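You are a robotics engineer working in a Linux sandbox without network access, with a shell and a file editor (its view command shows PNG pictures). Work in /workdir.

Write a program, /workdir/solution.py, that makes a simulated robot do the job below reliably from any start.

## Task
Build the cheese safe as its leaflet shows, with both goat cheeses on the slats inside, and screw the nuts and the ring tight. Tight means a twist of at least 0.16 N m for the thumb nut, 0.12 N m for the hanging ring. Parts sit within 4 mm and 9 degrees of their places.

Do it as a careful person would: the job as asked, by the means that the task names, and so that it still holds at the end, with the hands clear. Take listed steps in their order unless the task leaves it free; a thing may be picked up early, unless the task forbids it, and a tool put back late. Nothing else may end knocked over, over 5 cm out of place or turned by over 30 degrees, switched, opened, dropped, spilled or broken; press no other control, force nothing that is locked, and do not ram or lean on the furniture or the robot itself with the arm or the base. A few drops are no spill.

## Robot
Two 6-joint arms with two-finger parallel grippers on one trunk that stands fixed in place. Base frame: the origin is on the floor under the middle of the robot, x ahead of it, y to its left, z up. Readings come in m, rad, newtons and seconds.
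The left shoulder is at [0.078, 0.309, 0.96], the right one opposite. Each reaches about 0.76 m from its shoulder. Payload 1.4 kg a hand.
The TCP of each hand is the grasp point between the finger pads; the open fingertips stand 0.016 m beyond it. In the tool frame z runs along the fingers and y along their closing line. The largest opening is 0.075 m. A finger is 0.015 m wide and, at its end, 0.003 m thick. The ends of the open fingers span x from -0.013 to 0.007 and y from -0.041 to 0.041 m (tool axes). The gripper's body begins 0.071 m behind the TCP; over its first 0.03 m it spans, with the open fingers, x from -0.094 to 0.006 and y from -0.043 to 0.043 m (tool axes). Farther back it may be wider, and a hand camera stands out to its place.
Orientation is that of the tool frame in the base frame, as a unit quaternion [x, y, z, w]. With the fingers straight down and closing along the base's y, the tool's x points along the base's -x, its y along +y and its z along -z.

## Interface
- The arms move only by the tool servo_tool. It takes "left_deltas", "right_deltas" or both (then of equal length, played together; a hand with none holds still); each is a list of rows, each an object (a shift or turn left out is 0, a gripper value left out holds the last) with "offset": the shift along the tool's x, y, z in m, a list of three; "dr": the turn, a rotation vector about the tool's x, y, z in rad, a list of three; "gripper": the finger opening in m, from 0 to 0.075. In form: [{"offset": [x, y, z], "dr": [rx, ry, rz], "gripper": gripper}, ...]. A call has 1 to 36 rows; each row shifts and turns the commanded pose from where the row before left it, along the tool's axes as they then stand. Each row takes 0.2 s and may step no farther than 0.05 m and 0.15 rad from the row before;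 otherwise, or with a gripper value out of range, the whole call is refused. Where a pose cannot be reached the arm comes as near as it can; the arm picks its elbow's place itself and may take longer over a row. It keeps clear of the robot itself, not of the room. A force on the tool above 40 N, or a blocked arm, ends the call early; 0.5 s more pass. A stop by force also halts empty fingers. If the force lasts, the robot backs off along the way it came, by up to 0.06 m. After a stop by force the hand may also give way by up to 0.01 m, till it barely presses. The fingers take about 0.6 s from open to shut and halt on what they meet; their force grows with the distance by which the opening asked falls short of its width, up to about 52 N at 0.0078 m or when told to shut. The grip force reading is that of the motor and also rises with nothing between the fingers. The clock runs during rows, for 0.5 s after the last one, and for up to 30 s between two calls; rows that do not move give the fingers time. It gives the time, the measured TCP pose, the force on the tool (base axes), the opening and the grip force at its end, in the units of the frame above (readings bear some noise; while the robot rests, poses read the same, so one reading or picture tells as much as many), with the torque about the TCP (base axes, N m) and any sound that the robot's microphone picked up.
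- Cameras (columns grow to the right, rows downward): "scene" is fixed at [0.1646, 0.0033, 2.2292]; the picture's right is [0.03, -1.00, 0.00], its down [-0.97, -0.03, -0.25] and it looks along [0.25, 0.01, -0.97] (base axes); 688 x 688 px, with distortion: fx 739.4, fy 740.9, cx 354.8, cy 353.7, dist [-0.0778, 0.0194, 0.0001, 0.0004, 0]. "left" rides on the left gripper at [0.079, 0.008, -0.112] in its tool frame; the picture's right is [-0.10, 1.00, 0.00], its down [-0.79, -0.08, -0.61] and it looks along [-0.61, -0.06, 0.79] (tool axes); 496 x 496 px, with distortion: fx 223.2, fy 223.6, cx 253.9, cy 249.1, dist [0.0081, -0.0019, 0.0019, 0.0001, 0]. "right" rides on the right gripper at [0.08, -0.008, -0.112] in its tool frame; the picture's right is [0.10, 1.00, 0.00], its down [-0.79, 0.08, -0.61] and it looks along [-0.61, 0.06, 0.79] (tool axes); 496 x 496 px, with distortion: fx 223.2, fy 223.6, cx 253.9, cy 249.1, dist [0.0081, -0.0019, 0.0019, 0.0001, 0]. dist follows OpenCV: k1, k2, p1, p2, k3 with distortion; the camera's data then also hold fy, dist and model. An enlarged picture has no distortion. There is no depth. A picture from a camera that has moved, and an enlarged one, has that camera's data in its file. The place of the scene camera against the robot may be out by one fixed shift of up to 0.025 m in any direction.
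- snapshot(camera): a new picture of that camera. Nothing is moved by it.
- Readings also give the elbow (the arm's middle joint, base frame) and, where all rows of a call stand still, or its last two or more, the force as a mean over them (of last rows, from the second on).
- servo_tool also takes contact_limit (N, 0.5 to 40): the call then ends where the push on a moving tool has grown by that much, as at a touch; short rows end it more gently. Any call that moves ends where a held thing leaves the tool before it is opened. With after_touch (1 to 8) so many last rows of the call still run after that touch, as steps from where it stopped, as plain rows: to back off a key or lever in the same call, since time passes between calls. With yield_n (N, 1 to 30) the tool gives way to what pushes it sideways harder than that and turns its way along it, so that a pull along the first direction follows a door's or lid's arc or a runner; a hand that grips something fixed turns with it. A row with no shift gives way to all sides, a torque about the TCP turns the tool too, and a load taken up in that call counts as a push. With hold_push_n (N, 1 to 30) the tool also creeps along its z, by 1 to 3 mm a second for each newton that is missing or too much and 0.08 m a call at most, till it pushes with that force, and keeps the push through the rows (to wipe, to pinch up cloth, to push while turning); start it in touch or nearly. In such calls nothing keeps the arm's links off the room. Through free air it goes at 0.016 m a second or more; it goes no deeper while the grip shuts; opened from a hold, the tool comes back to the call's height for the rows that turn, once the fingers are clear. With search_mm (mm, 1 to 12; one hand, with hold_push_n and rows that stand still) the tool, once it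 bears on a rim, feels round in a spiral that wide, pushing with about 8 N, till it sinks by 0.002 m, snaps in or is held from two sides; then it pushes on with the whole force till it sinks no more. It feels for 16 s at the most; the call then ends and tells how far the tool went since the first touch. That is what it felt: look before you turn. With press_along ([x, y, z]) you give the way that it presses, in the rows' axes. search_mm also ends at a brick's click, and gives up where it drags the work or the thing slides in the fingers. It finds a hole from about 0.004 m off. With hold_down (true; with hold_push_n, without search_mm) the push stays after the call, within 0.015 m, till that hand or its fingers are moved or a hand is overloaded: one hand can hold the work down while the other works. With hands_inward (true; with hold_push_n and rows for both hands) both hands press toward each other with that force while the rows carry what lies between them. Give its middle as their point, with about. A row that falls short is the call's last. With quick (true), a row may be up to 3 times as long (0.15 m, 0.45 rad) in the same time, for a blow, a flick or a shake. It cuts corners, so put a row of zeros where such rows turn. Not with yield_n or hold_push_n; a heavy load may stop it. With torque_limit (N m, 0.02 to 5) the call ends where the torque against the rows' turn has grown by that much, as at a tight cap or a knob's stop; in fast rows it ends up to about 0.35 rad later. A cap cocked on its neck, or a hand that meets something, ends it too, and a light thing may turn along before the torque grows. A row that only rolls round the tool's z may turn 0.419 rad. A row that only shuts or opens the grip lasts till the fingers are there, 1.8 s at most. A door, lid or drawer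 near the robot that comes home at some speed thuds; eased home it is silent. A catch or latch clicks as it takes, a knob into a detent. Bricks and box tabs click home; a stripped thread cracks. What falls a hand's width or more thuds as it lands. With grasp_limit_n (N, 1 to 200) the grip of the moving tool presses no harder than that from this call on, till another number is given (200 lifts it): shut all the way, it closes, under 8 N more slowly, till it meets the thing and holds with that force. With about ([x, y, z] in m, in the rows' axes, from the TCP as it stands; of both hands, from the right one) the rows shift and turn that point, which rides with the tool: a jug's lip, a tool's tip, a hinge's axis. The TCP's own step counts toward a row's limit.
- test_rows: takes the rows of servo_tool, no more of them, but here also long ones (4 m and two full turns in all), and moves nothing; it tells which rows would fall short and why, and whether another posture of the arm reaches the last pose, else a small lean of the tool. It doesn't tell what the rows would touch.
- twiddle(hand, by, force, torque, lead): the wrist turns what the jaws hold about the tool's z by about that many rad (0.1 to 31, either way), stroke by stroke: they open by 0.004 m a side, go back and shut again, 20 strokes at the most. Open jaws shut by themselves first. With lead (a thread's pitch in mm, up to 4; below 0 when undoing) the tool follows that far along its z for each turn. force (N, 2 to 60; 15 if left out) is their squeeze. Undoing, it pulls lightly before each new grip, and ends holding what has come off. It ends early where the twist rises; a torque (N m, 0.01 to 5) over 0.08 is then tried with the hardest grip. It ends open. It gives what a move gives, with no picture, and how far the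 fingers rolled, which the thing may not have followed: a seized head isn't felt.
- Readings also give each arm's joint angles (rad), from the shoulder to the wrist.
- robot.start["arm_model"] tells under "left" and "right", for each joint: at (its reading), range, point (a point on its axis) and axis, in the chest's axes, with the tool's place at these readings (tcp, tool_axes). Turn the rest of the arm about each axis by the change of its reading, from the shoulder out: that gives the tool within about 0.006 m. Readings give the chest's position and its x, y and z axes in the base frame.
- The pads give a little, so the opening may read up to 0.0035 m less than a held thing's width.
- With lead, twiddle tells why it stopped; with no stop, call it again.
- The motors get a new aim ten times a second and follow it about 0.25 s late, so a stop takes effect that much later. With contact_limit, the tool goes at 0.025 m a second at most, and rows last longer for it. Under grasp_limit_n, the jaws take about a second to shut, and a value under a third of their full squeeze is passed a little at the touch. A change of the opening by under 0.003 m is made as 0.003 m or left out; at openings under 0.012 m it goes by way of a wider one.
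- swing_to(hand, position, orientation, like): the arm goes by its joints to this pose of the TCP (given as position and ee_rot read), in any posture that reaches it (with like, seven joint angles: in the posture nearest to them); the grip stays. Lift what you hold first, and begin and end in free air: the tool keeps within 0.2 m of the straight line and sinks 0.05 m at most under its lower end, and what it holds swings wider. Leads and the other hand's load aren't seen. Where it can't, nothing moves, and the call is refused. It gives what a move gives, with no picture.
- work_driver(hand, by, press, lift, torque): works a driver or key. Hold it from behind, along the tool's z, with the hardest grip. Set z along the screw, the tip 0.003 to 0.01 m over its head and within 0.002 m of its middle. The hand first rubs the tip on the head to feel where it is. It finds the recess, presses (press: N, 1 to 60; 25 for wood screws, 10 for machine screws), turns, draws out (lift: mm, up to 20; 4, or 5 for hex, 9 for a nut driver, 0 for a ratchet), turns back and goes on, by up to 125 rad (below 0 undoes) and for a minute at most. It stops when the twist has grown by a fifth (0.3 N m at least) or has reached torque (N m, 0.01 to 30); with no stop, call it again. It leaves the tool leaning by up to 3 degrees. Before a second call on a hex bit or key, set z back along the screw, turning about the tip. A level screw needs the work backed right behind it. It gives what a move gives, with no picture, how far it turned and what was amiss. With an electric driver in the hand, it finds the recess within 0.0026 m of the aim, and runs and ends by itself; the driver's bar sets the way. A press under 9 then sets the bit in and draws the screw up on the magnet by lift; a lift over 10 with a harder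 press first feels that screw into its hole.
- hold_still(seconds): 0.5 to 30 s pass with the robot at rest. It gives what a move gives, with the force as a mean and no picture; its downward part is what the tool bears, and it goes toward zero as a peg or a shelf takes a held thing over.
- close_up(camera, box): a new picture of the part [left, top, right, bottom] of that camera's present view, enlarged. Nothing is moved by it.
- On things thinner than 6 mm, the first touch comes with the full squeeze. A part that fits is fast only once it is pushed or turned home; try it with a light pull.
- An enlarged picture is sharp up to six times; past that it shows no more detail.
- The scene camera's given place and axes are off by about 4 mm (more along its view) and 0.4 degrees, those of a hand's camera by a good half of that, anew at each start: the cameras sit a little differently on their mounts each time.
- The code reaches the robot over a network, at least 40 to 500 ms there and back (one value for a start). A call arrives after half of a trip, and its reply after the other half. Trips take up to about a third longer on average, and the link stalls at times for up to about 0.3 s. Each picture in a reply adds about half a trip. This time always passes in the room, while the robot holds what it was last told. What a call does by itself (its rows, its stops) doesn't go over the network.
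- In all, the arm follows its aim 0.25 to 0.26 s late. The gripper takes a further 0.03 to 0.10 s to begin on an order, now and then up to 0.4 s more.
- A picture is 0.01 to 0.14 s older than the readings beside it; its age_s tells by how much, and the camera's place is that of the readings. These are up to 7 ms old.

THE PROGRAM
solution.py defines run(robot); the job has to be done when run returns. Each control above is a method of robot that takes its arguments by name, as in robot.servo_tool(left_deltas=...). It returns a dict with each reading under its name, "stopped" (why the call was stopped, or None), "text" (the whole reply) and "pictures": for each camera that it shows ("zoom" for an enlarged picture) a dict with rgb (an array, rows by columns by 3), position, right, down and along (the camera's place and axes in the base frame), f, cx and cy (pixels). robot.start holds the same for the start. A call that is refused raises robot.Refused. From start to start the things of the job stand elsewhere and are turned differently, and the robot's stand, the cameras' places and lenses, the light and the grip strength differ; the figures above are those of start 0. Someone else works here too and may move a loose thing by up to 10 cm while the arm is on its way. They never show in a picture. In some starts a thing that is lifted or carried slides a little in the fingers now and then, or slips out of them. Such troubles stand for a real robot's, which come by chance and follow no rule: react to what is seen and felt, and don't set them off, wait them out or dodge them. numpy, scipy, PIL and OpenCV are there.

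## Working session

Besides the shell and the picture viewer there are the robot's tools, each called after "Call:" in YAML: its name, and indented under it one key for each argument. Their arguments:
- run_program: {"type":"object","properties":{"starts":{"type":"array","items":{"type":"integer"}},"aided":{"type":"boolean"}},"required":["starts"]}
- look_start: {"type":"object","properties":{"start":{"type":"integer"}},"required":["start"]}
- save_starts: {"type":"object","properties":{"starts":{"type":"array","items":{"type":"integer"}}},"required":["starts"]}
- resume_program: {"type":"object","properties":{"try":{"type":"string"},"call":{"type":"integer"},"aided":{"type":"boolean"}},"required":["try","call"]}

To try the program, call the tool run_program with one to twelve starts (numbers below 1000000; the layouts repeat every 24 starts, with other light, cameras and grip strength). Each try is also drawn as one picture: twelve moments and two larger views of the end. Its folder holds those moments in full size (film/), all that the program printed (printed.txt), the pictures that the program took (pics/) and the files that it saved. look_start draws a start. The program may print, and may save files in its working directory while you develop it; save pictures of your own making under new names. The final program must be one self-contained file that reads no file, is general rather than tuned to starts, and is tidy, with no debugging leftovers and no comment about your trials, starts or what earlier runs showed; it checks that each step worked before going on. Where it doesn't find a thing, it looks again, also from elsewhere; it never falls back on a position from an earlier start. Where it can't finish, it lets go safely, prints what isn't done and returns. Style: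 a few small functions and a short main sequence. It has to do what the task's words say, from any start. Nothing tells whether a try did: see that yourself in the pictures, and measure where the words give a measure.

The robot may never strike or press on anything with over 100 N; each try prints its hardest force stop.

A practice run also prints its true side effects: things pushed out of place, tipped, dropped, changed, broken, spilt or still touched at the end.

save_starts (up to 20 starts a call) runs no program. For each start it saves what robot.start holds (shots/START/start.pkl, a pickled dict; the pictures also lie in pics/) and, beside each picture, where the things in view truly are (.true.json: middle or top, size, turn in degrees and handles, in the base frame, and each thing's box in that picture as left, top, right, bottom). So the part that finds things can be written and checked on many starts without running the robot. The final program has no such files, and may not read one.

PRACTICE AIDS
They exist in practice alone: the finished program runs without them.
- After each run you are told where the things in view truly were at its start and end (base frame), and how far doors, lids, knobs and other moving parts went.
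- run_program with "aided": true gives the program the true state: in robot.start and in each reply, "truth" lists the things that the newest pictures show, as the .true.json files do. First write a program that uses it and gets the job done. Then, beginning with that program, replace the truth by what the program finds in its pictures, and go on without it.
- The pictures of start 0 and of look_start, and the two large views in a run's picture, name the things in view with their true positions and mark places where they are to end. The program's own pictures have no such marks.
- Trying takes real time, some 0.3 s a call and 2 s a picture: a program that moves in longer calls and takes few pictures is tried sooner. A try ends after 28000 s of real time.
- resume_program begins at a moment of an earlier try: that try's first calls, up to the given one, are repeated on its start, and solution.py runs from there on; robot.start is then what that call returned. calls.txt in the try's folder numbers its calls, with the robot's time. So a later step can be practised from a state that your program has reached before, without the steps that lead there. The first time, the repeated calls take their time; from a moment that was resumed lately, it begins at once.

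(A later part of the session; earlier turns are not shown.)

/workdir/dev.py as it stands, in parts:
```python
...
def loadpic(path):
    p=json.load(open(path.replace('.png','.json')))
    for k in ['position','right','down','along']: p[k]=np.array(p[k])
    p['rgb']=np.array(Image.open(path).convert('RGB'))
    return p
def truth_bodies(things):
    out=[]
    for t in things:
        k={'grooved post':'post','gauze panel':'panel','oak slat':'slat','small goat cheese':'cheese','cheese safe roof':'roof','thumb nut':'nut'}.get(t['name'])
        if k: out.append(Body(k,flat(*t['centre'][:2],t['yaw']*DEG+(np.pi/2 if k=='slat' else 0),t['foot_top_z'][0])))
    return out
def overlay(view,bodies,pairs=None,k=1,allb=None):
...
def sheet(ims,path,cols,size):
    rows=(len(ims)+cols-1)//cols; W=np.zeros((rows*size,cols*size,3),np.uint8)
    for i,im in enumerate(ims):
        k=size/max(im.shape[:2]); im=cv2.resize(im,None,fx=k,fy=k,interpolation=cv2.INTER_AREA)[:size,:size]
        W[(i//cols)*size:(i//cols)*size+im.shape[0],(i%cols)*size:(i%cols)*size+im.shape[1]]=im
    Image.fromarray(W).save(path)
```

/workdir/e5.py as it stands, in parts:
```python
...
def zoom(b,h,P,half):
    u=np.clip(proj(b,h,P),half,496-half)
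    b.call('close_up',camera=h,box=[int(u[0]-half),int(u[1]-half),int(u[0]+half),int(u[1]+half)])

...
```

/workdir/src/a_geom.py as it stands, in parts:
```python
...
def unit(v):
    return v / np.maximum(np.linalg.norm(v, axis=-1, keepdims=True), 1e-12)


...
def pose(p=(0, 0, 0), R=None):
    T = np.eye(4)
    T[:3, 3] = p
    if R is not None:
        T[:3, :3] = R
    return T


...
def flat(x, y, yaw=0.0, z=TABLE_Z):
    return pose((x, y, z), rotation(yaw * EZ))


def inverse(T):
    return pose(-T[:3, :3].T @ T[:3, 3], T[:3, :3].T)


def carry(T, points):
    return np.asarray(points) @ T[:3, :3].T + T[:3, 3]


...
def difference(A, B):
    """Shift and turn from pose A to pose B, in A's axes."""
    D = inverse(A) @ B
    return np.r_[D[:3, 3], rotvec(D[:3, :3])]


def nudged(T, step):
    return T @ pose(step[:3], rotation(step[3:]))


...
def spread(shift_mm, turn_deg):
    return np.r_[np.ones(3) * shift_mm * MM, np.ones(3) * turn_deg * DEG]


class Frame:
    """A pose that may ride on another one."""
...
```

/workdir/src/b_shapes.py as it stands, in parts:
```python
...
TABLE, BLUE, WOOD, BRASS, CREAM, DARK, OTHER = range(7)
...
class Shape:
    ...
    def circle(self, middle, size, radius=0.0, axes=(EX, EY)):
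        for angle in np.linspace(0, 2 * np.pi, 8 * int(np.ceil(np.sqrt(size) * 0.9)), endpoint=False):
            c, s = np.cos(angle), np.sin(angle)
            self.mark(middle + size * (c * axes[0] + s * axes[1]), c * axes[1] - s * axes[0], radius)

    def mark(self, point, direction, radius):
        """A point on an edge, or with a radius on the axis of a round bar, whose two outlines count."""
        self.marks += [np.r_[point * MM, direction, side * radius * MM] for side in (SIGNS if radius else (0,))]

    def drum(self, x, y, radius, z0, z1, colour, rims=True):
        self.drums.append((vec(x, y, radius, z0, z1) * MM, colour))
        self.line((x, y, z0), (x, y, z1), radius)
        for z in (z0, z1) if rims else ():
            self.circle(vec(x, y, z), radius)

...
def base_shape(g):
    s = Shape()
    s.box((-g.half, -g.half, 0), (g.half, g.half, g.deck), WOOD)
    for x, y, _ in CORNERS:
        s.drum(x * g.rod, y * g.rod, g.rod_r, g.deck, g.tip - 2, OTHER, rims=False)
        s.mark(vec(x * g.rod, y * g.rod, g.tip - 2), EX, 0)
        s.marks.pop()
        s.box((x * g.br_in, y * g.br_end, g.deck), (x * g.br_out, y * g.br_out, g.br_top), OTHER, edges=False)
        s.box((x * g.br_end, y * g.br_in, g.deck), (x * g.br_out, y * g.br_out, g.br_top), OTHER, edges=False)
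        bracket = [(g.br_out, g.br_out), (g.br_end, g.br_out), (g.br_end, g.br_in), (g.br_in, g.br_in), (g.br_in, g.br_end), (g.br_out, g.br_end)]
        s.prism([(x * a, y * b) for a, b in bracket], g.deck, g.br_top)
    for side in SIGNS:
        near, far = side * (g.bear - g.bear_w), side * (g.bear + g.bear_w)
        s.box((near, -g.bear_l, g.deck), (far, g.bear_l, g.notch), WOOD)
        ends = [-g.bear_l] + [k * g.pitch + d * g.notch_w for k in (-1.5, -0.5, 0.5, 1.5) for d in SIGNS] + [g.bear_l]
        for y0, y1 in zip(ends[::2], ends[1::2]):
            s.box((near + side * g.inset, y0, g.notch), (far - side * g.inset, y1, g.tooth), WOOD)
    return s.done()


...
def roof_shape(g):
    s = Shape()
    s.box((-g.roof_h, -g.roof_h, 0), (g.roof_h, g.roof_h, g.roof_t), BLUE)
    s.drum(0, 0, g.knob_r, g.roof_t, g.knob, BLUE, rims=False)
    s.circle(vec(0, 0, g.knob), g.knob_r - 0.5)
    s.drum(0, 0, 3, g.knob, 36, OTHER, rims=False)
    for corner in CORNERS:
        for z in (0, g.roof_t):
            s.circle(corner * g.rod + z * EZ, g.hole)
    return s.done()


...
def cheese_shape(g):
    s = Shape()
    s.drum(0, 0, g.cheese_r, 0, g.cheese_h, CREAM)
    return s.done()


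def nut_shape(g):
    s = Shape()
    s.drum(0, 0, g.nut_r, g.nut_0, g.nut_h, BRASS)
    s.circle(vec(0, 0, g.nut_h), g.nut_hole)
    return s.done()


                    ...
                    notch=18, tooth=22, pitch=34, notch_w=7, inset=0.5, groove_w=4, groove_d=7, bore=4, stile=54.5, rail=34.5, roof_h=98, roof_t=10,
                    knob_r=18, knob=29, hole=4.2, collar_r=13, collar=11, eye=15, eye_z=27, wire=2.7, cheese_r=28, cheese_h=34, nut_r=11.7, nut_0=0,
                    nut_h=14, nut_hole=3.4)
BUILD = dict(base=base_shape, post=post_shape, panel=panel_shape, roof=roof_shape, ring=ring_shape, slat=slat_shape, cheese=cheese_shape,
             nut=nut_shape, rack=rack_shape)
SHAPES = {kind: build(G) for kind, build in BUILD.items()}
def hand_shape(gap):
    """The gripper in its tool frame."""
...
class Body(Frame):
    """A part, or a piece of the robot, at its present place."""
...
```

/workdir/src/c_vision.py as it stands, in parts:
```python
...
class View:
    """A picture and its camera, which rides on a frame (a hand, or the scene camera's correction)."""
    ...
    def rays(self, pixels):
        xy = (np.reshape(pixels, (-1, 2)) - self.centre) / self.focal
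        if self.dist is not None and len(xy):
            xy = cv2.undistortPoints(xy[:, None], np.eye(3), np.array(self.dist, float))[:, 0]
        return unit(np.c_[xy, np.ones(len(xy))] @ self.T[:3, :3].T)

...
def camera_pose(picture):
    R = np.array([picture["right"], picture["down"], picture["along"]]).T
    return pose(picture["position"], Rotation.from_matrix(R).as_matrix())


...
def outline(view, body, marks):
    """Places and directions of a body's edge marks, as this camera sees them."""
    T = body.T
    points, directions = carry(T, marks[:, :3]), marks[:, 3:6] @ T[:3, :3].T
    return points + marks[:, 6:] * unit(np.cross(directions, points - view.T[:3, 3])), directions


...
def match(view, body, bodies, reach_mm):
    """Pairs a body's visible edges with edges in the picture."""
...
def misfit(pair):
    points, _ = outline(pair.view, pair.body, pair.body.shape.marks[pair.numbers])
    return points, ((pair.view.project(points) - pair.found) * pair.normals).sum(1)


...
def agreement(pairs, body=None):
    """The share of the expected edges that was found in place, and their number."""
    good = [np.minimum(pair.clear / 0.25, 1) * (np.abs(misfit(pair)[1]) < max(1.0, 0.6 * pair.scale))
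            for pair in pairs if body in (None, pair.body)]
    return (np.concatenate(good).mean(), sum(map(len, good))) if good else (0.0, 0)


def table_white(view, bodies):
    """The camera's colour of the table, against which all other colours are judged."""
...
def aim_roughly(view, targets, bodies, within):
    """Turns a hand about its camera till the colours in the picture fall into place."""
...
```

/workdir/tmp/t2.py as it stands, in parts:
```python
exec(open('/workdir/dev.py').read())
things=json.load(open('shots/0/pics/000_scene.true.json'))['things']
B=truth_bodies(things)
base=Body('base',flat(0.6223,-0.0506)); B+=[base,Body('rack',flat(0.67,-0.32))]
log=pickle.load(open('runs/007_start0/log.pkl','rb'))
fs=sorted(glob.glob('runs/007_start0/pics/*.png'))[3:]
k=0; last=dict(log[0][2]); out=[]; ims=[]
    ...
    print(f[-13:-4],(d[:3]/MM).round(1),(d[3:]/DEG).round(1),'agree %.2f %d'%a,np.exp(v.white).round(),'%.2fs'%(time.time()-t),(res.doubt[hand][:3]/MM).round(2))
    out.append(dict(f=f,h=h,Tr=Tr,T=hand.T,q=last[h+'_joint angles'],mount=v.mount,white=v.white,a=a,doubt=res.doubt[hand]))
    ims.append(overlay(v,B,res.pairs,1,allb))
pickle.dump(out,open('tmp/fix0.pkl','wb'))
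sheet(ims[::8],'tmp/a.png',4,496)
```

View /workdir/tmp/a.png

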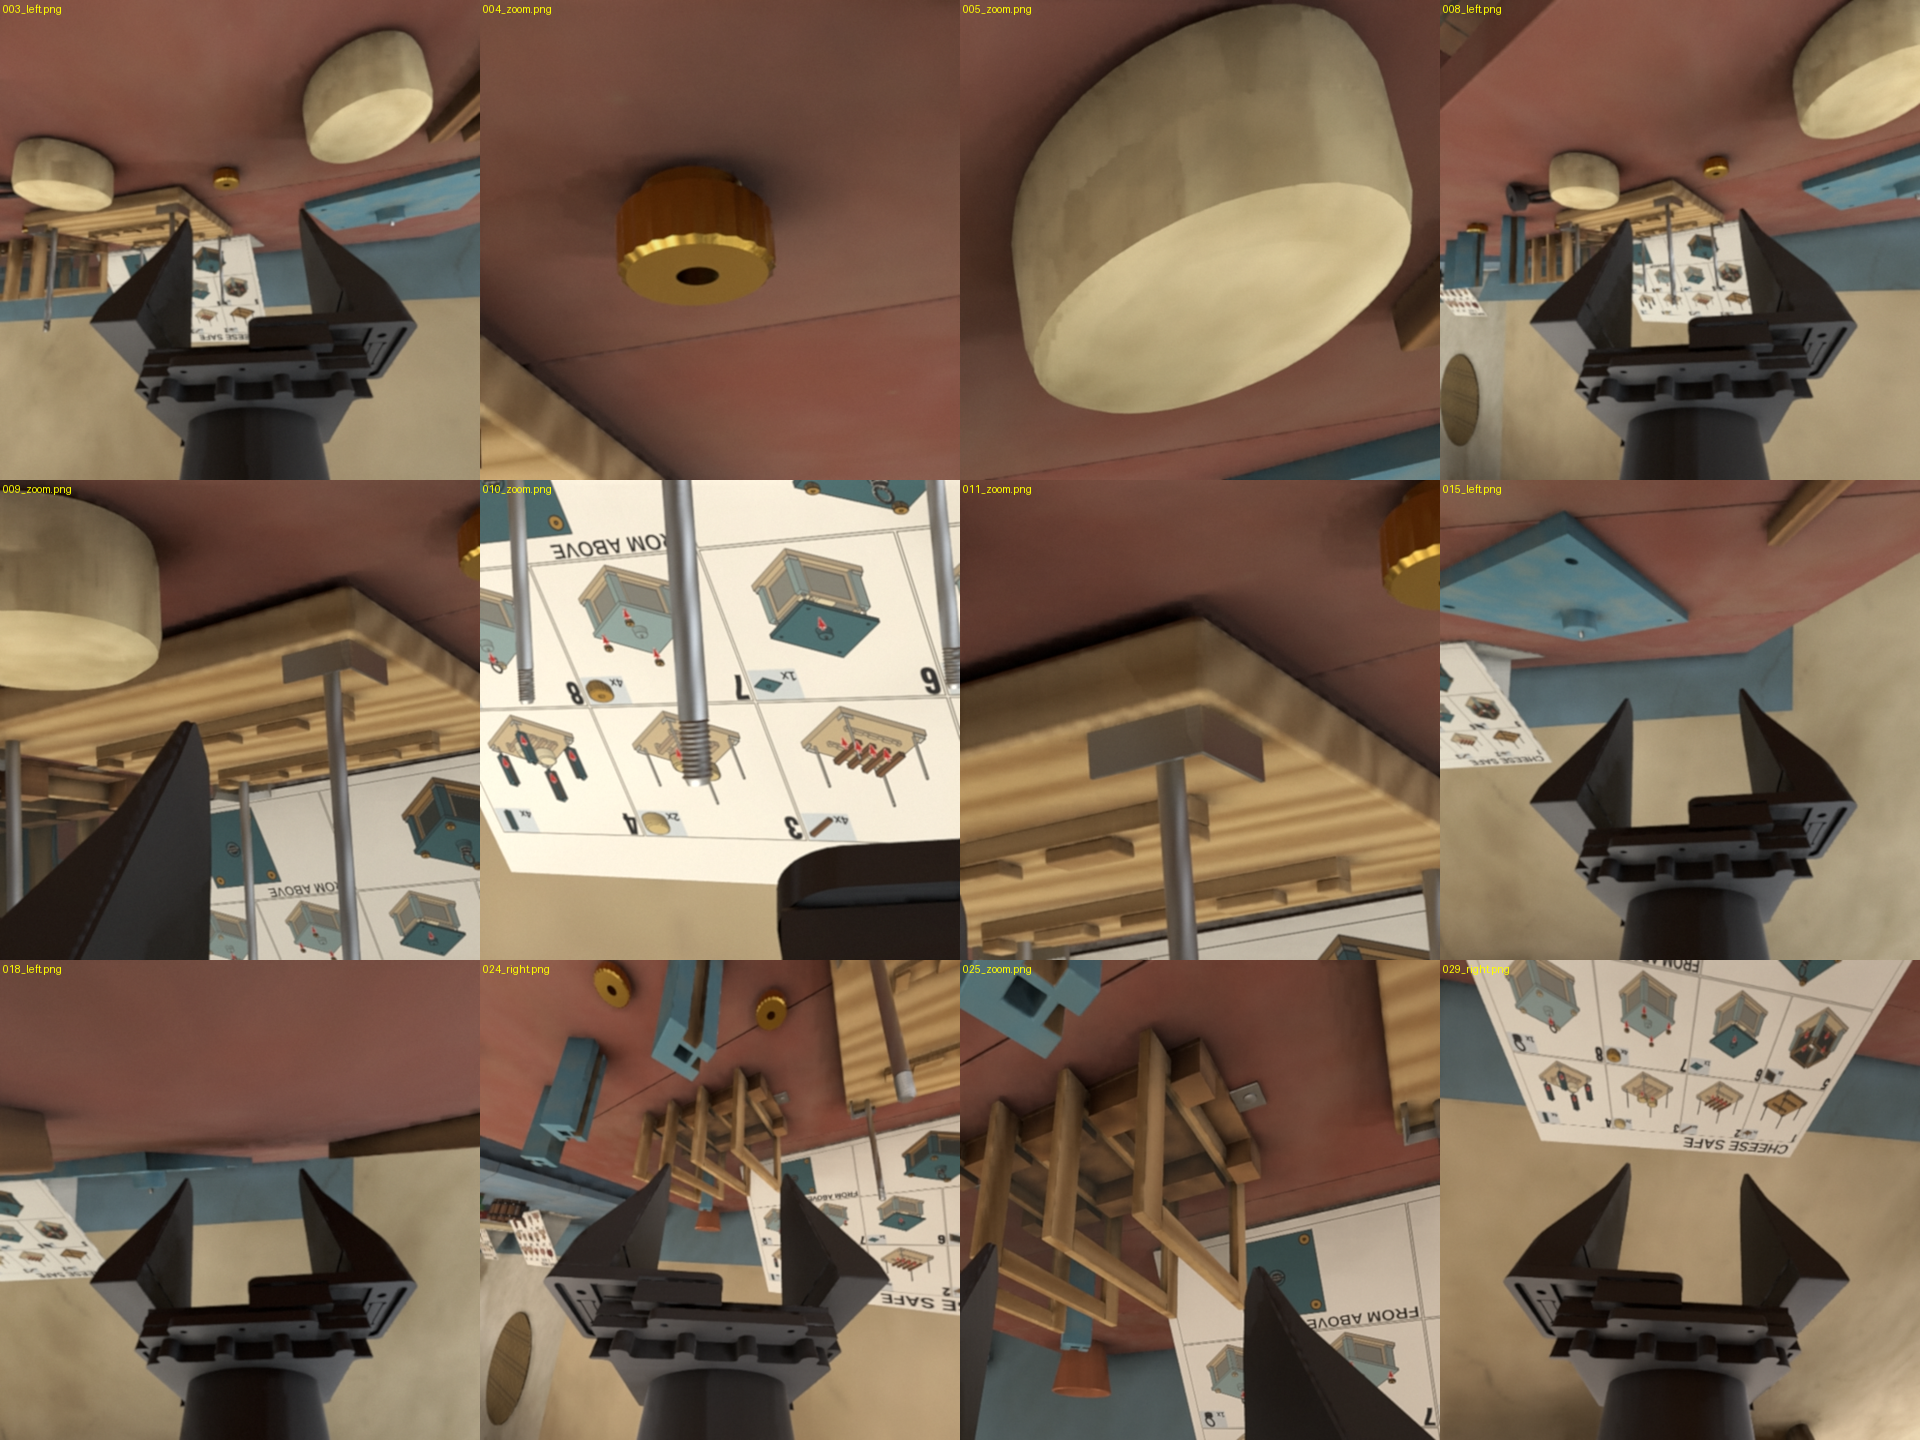

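```bash
cd /workdir
python3 - <<'E'
s=open('src/b_shapes.py').read()
s=s.replace('''    s.drum(0, 0, g.cheese_r, 0, g.cheese_h, CREAM)
''','''    s.drum(0, 0, g.cheese_r, 6, g.cheese_h - 6, CREAM, rims=False)
    s.drums.append((vec(0, 0, g.cheese_top, 0, g.cheese_h) * MM, CREAM))
    s.circle(vec(0, 0, g.cheese_h), g.cheese_top)
    s.circle(vec(0, 0, g.cheese_0), g.cheese_low)
''')
s=s.replace('''    s.drum(0, 0, g.nut_r, g.nut_0, g.nut_h, BRASS)
''','''    s.drum(0, 0, g.nut_r, g.nut_0, g.nut_h - 1, BRASS, rims=False)
    s.drum(0, 0, g.boss, 0, g.nut_0, BRASS, rims=False)
    s.circle(vec(0, 0, g.nut_0), g.nut_r)
    s.circle(vec(0, 0, g.nut_h), g.nut_top)
''')
s=s.replace('''        s.mark(vec(x * g.rod, y * g.rod, g.tip - 2), EX, 0)
        s.marks.pop()
''','''        s.circle(vec(x * g.rod, y * g.rod, g.tip), 1.9)
''')
s=s.replace("nut_0=0,","nut_0=4, boss=8, nut_top=11, cheese_top=26.5, cheese_0=1, cheese_low=27,")
s=s.replace("36, OTHER, rims=False)","36, OTHER, rims=False)")
s=s.replace("    s.circle(vec(0, 0, g.knob), g.knob_r - 0.5)","    s.circle(vec(0, 0, g.knob), g.knob_top)").replace("knob_r=18,","knob_r=18, knob_top=17.5,")
open('src/b_shapes.py','w').write(s)
E
cat >> dev.py <<'E'
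def run_pics(run):
    log=pickle.load(open(run+'/log.pkl','rb'))
    fs=[f for f in sorted(glob.glob(run+'/pics/*.png')) if '/000_' not in f]
    k=0; last=dict(log[0][2]); out=[]
    for name,args,r in log[1:]:
        last.update(r)
        if not r['pictures']: continue
        out.append((fs[k],args['camera'],dict(last))); k+=1
    return out
def read_pose(last,h): return pose(last[h+'_position'],Rotation.from_quat(last[h+'_ee_rot']).as_matrix())
E
cat > tmp/calib.py <<'E'
exec(open('/workdir/dev.py').read())
import scipy.sparse as sp, scipy.sparse.linalg as spl
things=json.load(open('shots/0/pics/000_scene.true.json'))['things']
B=truth_bodies(things)
base=Body('base',flat(0.6223,-0.0506)); B+=[base,Body('rack',flat(0.67,-0.32))]
scene=Frame(pose((0.6,0,0.74))); m0=inverse(scene.T); scene.local=nudged(scene.local,vec(0.0045,-0.0151,-0.007,-0.0028,0.0032,-0.0077))
V=[]
for f in sorted(glob.glob('runs/007_start0/pics/*.png'))[4:8]+sorted(glob.glob('runs/003_start0/pics/*zoom.png'))[4:]:
    p=loadpic(f); V.append(View(p,scene,m0@camera_pose(p),np.log(vec(121,74,57)+2))); V[-1].all=B; V[-1].name=f
def onz(v,u,z):
    d=v.rays(np.array(u,float))[0]; o=v.T[:3,3]; return o+d*(z-o[2])/d[2]
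for u in [(84,410),(225,518),(501,603)]:
    P=onz(V[2],u,0.754); B.append(Body('nut',flat(P[0],P[1])))
a=onz(V[7],(1057-688,1068-688),0.753); c=onz(V[7],(1039-688,990-688),0.746); print(a,c)
z=unit(c-a); x=unit(np.cross(z,EZ)); ring=Body('ring',pose(a,np.c_[x,np.cross(z,x),z])); B.append(ring)
fix={o['f']:o for o in pickle.load(open('tmp/fix0.pkl','rb'))}
frames=[scene]
for run in ['runs/006_start0','runs/007_start0','runs/008_start0']:
    for f,h,last in run_pics(run):
        if h=='scene' or f.endswith('018_left.png') or f.endswith('029_right.png'): continue
        p=loadpic(f); Tr=read_pose(last,h)
        if 'zoom' in f: v=View(p,hand,mount,white); v.all=allb; v.name=f; V.append(v); continue
        hand=Frame(Tr.copy()); mount=inverse(Tr)@camera_pose(p); v=View(p,hand,mount); v.name=f; hand.info=dict(h=h,Tr=Tr,q=last[h+'_joint angles'],f=f,mount=mount)
        allb=v.all=B+[Body('robot',np.eye(4),hand,hand_shape(0.075))]
        if f in fix and fix[f]['a'][0]>0.4: hand.local=fix[f]['T']; v.white=fix[f]['white']
        else:
            v.white=table_white(v,allb); aim_roughly(v,B,allb,5*DEG); v.white=table_white(v,allb)
            fit([v],[b for b in B if b.kind!='rack'],allb,{hand:spread(10,4)},(10,10,6,6,3,2,1))
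        white=v.white; V.append(v); frames.append(hand)
T=[b for b in B if b.kind!='rack']
names=[n for n in vars(G) if n not in ()]
G0=dict(vars(G)); init={b:b.local.copy() for b in T}
nf=len(frames)+len(T); allf=frames+T
def rebuild():
    for k in BUILD: SHAPES[k]=BUILD[k](G)
    for b in B: b.shape=SHAPES[b.kind]
zoff=np.zeros(2); c0={v:v.centre.copy() for v in V}
for it,reach in enumerate([4,3,3,2,2,1.5,1.5,1,1,1]):
    dm={}
    for n in names:
        setattr(G,n,getattr(G,n)+1e-4)
        for k in BUILD:
            m=BUILD[k](G).marks
            if m.shape==SHAPES[k].marks.shape and len(m) and np.abs(m-SHAPES[k].marks).max()>0: dm.setdefault(k,[]).append((n,m))
        setattr(G,n,getattr(G,n)-1e-4)
    N=6*nf+len(names)+2; H=np.zeros((N,N)); g=np.zeros(N); allp=[]
    for v in V:
        for b in T:
            pr=match(v,b,v.all,reach)
            if not pr: continue
            allp.append(pr)
            pts,err=misfit(pr); cam=v.T; loc=carry(inverse(cam),pts); ac=pr.normals*v.focal/loc[:,2:]
            sl=np.c_[ac,-(ac*loc[:,:2]).sum(1)/loc[:,2]]@cam[:3,:3].T
            cols=[];Js=[]
            for fr,sg in ((v.frame,-1),(b,1)):
                TT=fr.T; Js.append(sg*np.c_[sl@TT[:3,:3],np.cross(pts-TT[:3,3],sl)@TT[:3,:3]]); i=allf.index(fr); cols+=range(6*i,6*i+6)
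            for n,m in dm.get(b.kind,[]):
                Js.append((((outline(v,b,m[pr.numbers])[0]-pts)/1e-4)*sl).sum(1)[:,None]); cols.append(6*nf+names.index(n))
            if v.dist is not None: Js.append(pr.normals); cols+=[N-2,N-1]
            Jm=np.hstack(Js); w=pr.clear/(1+(err/(0.3*pr.reach))**2)**2/np.hypot(0.7,0.15*pr.scale)**2
            H[np.ix_(cols,cols)]+=Jm.T@(Jm*w[:,None]); g[cols]+=Jm.T@(w*err)
    pri=[spread(30,3)]*len(frames)+[spread(5,10) if b.kind=='ring' else spread(vec(0.5,0.5,0.01) if B.index(b)<16 else vec(10,10,0.01),vec(0.01,0.01,1) if b.kind!='panel' else vec(1,0.01,1)) for b in T]
    pri=np.r_[np.concatenate(pri),np.full(len(names),3.0),1,1]**-2.0
    dr=np.r_[np.zeros(6*len(frames)),np.concatenate([difference(init[b],b.local) for b in T]),[getattr(G,n)-G0[n] for n in names],zoff]
    st=-np.linalg.solve(H+np.diag(pri),g+pri*dr)*1.3
    for i,fr in enumerate(allf): fr.local=nudged(fr.local,st[6*i:6*i+6])
    for i,n in enumerate(names): setattr(G,n,getattr(G,n)+st[6*nf+i])
    zoff+=st[-2:]
    for v in V:
        if v.dist is not None: v.centre=c0[v]+zoff
    ag=agreement(allp); rebuild(); print(it,ag,zoff,flush=True)
print({n:round(float(getattr(G,n)),2) for n in names})
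print(ring.T, base.p, difference(pose((0.6,0,0.74)),scene.T))
pickle.dump([dict(fr.info,T=fr.T) for fr in frames[1:]],open('tmp/fix1.pkl','wb'))
pick=[v for v in V if 'zoom' in v.name and v.frame is not scene]
sheet([overlay(v,B,None,1,v.all) for v in pick[:12]],'tmp/a.png',4,496)
E
time python3 tmp/calib.py
```

```text
[ 0.4439 -0.0972  0.753 ] [ 0.472  -0.0914  0.746 ]
0 (np.float64(0.5733633940929419), 107680) [-0.2223 -0.1899]
1 (np.float64(0.6141482118260974), 108318) [-0.2986 -0.2526]
2 (np.float64(0.6266495311971713), 107322) [-0.3349 -0.2966]
3 (np.float64(0.630741147728855), 108355) [-0.3638 -0.3055]
4 (np.float64(0.6366267349634582), 108140) [-0.3818 -0.3162]
5 (np.float64(0.6455257247764516), 107668) [-0.3976 -0.3179]
6 (np.float64(0.6409858244118231), 111987) [-0.4071 -0.3202]
7 (np.float64(0.640631426880822), 113052) [-0.4215 -0.3186]
8 (np.float64(0.6468285035480645), 110613) [-0.433  -0.3218]
9 (np.float64(0.6539485449363329), 109332) [-0.4382 -0.3232]
{'half': 98.05, 'deck': 15.69, 'rod': 78.3, 'rod_r': 2.85, 'tip': 138.46, 'br_in': 92.41, 'br_out': 94.48, 'br_end': 69.04, 'br_top': 19.3, 'bear': 42.19, 'bear_w': 4.51, 'bear_l': 64.14, 'notch': 19.68, 'tooth': 25.21, 'pitch': 33.57, 'notch_w': 7.0, 'inset': -0.03, 'groove_w': 4.06, 'groove_d': 7.02, 'bore': 3.99, 'stile': 53.3, 'rail': 37.13, 'roof_h': 98.28, 'roof_t': 11.8, 'knob_r': 18.1, 'knob_top': 17.64, 'knob': 28.75, 'hole': 3.79, 'collar_r': 12.97, 'collar': 9.05, 'eye': 14.73, 'eye_z': 30.09, 'wire': 3.07, 'cheese_r': 28.18, 'cheese_h': 31.58, 'nut_r': 12.05, 'nut_0': 4.25, 'boss': 8.0, 'nut_top': 11.98, 'cheese_top': 27.19, 'cheese_0': 1.41, 'cheese_low': 27.37, 'nut_h': 13.09, 'nut_hole': 3.12}
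[[ 0.2108 -0.2713  0.9391  0.4429]
 [-0.9758 -0.1153  0.1858 -0.0965]
 [ 0.0579 -0.9556 -0.289   0.7547]
 [ 0.      0.      0.      1.    ]] [ 0.621  -0.0501  0.74  ] [ 0.0035 -0.0146 -0.0032 -0.0005  0.0017 -0.0072]
real	1m4.010s
user	1m2.517s
sys	0m0.722s
```

View /workdir/tmp/a.png

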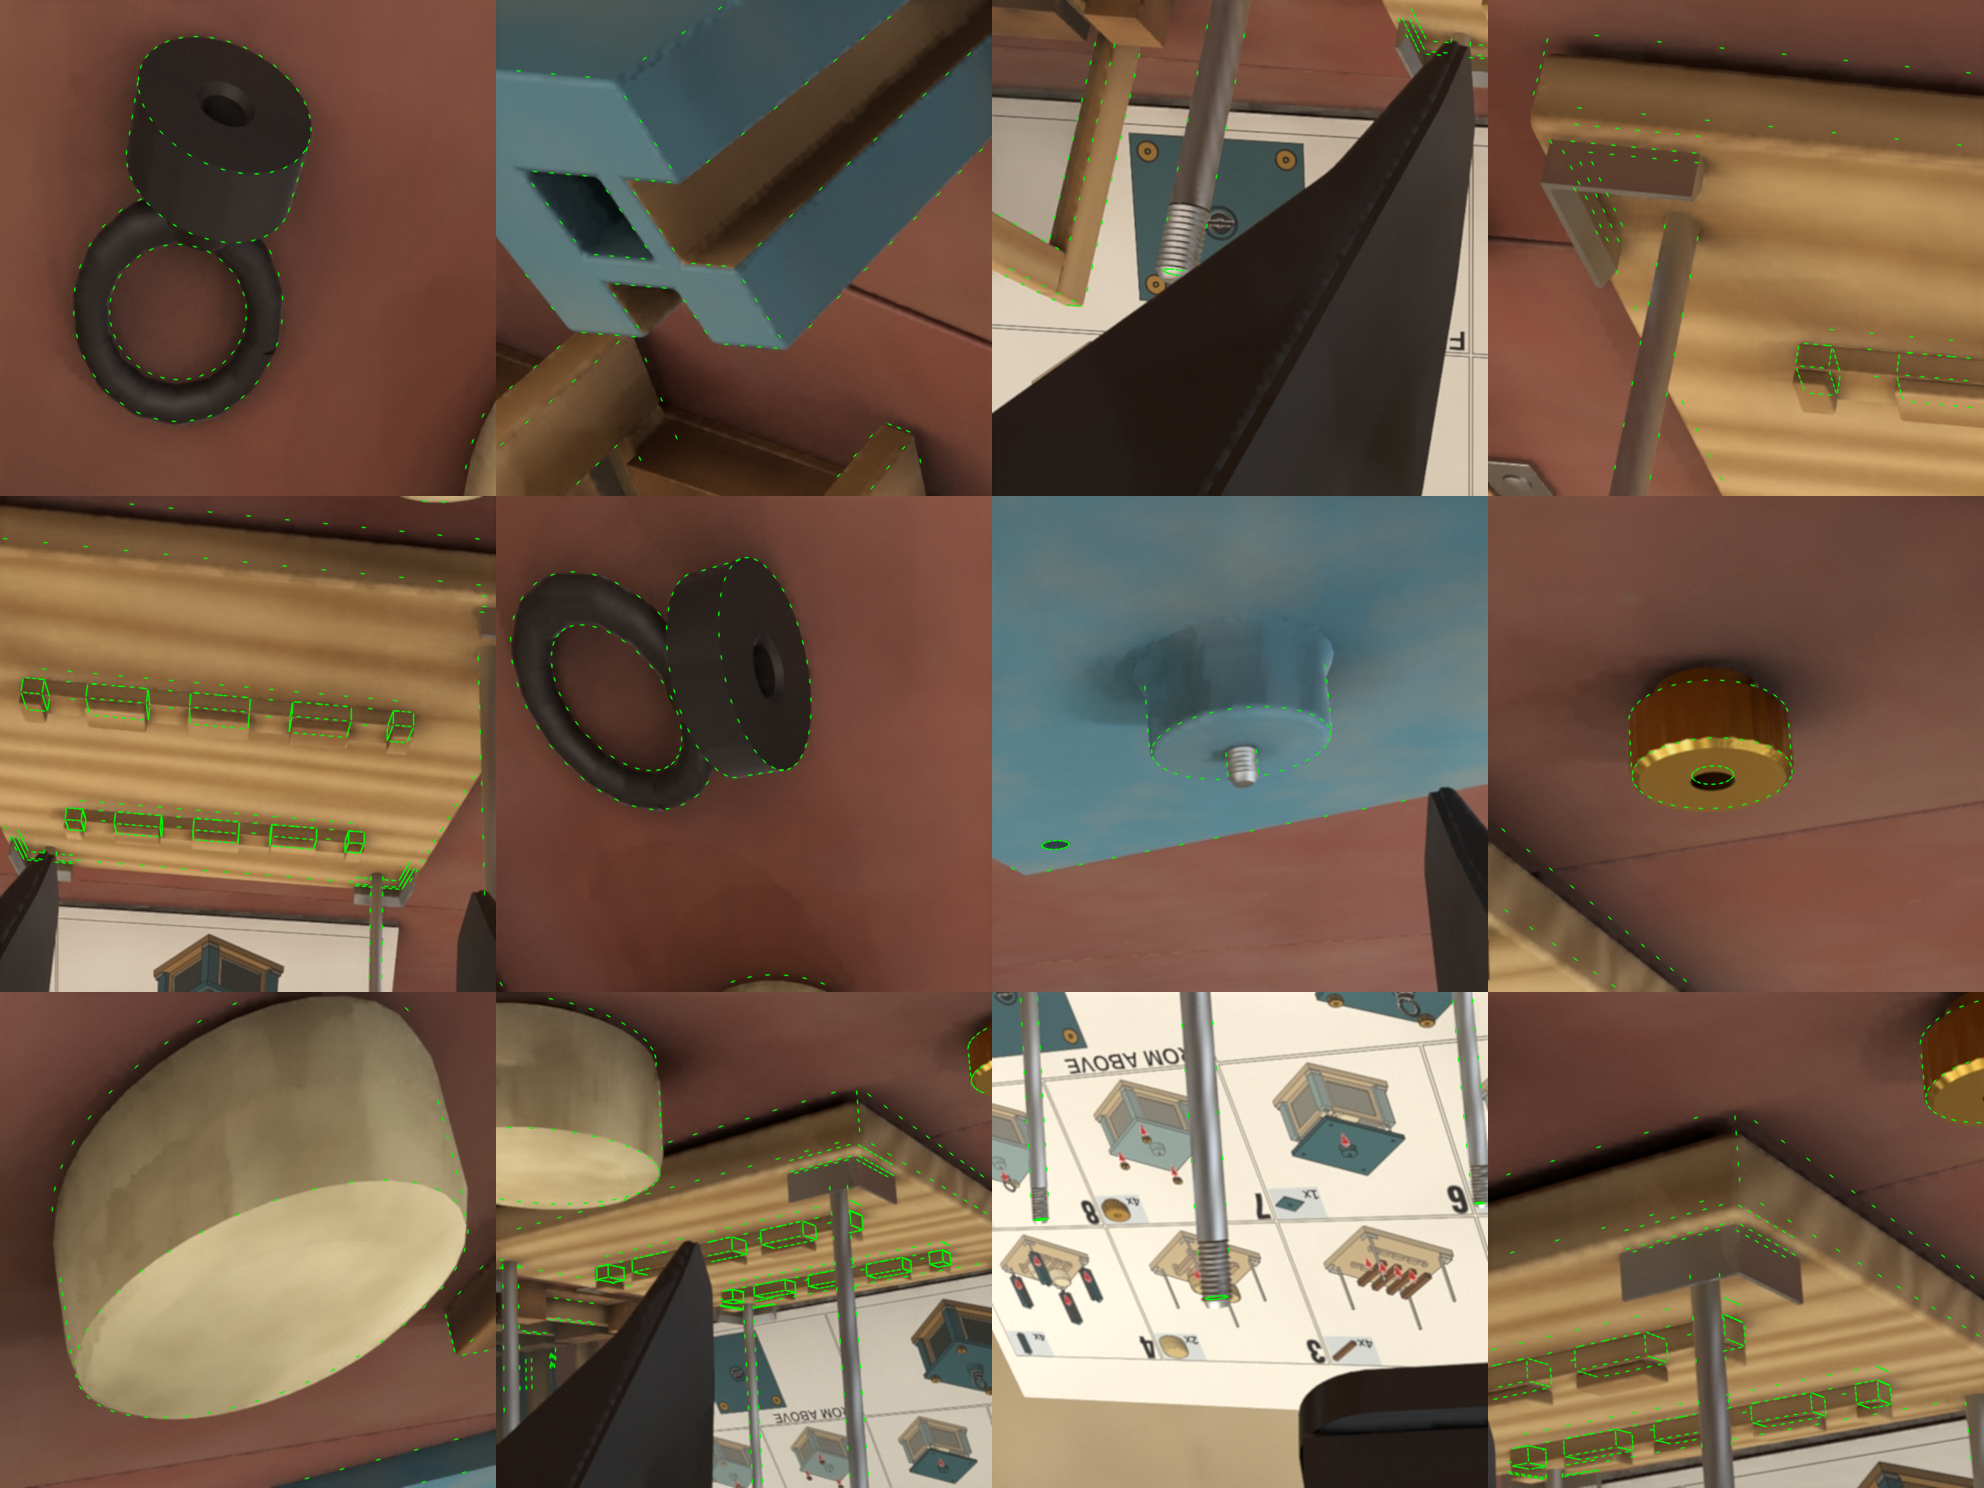

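```bash
cd /workdir; ls; ls src tmp runs; wc -l src/*
```

```text
dev.py
e1.py
e2.py
e3.py
e4.py
e5.py
explib.py
kin.py
mk.sh
mont.py
pics
runs
shots
solution.py
src
start0
tmp
tools.py
runs:
003_start0
004_start0
005_start0
006_start0
007_start0
008_start0

src:
a_geom.py
b_shapes.py
c_vision.py

tmp:
a.png
b.png
c.png
calib.py
col.py
fix0.pkl
fix1.pkl
m0.png
m1.png
m2.png
m3.png
m4.png
m5.png
o.txt
o0.png
o1.png
t1.py
t2.py
  121 src/a_geom.py
  213 src/b_shapes.py
  233 src/c_vision.py
  567 total
```

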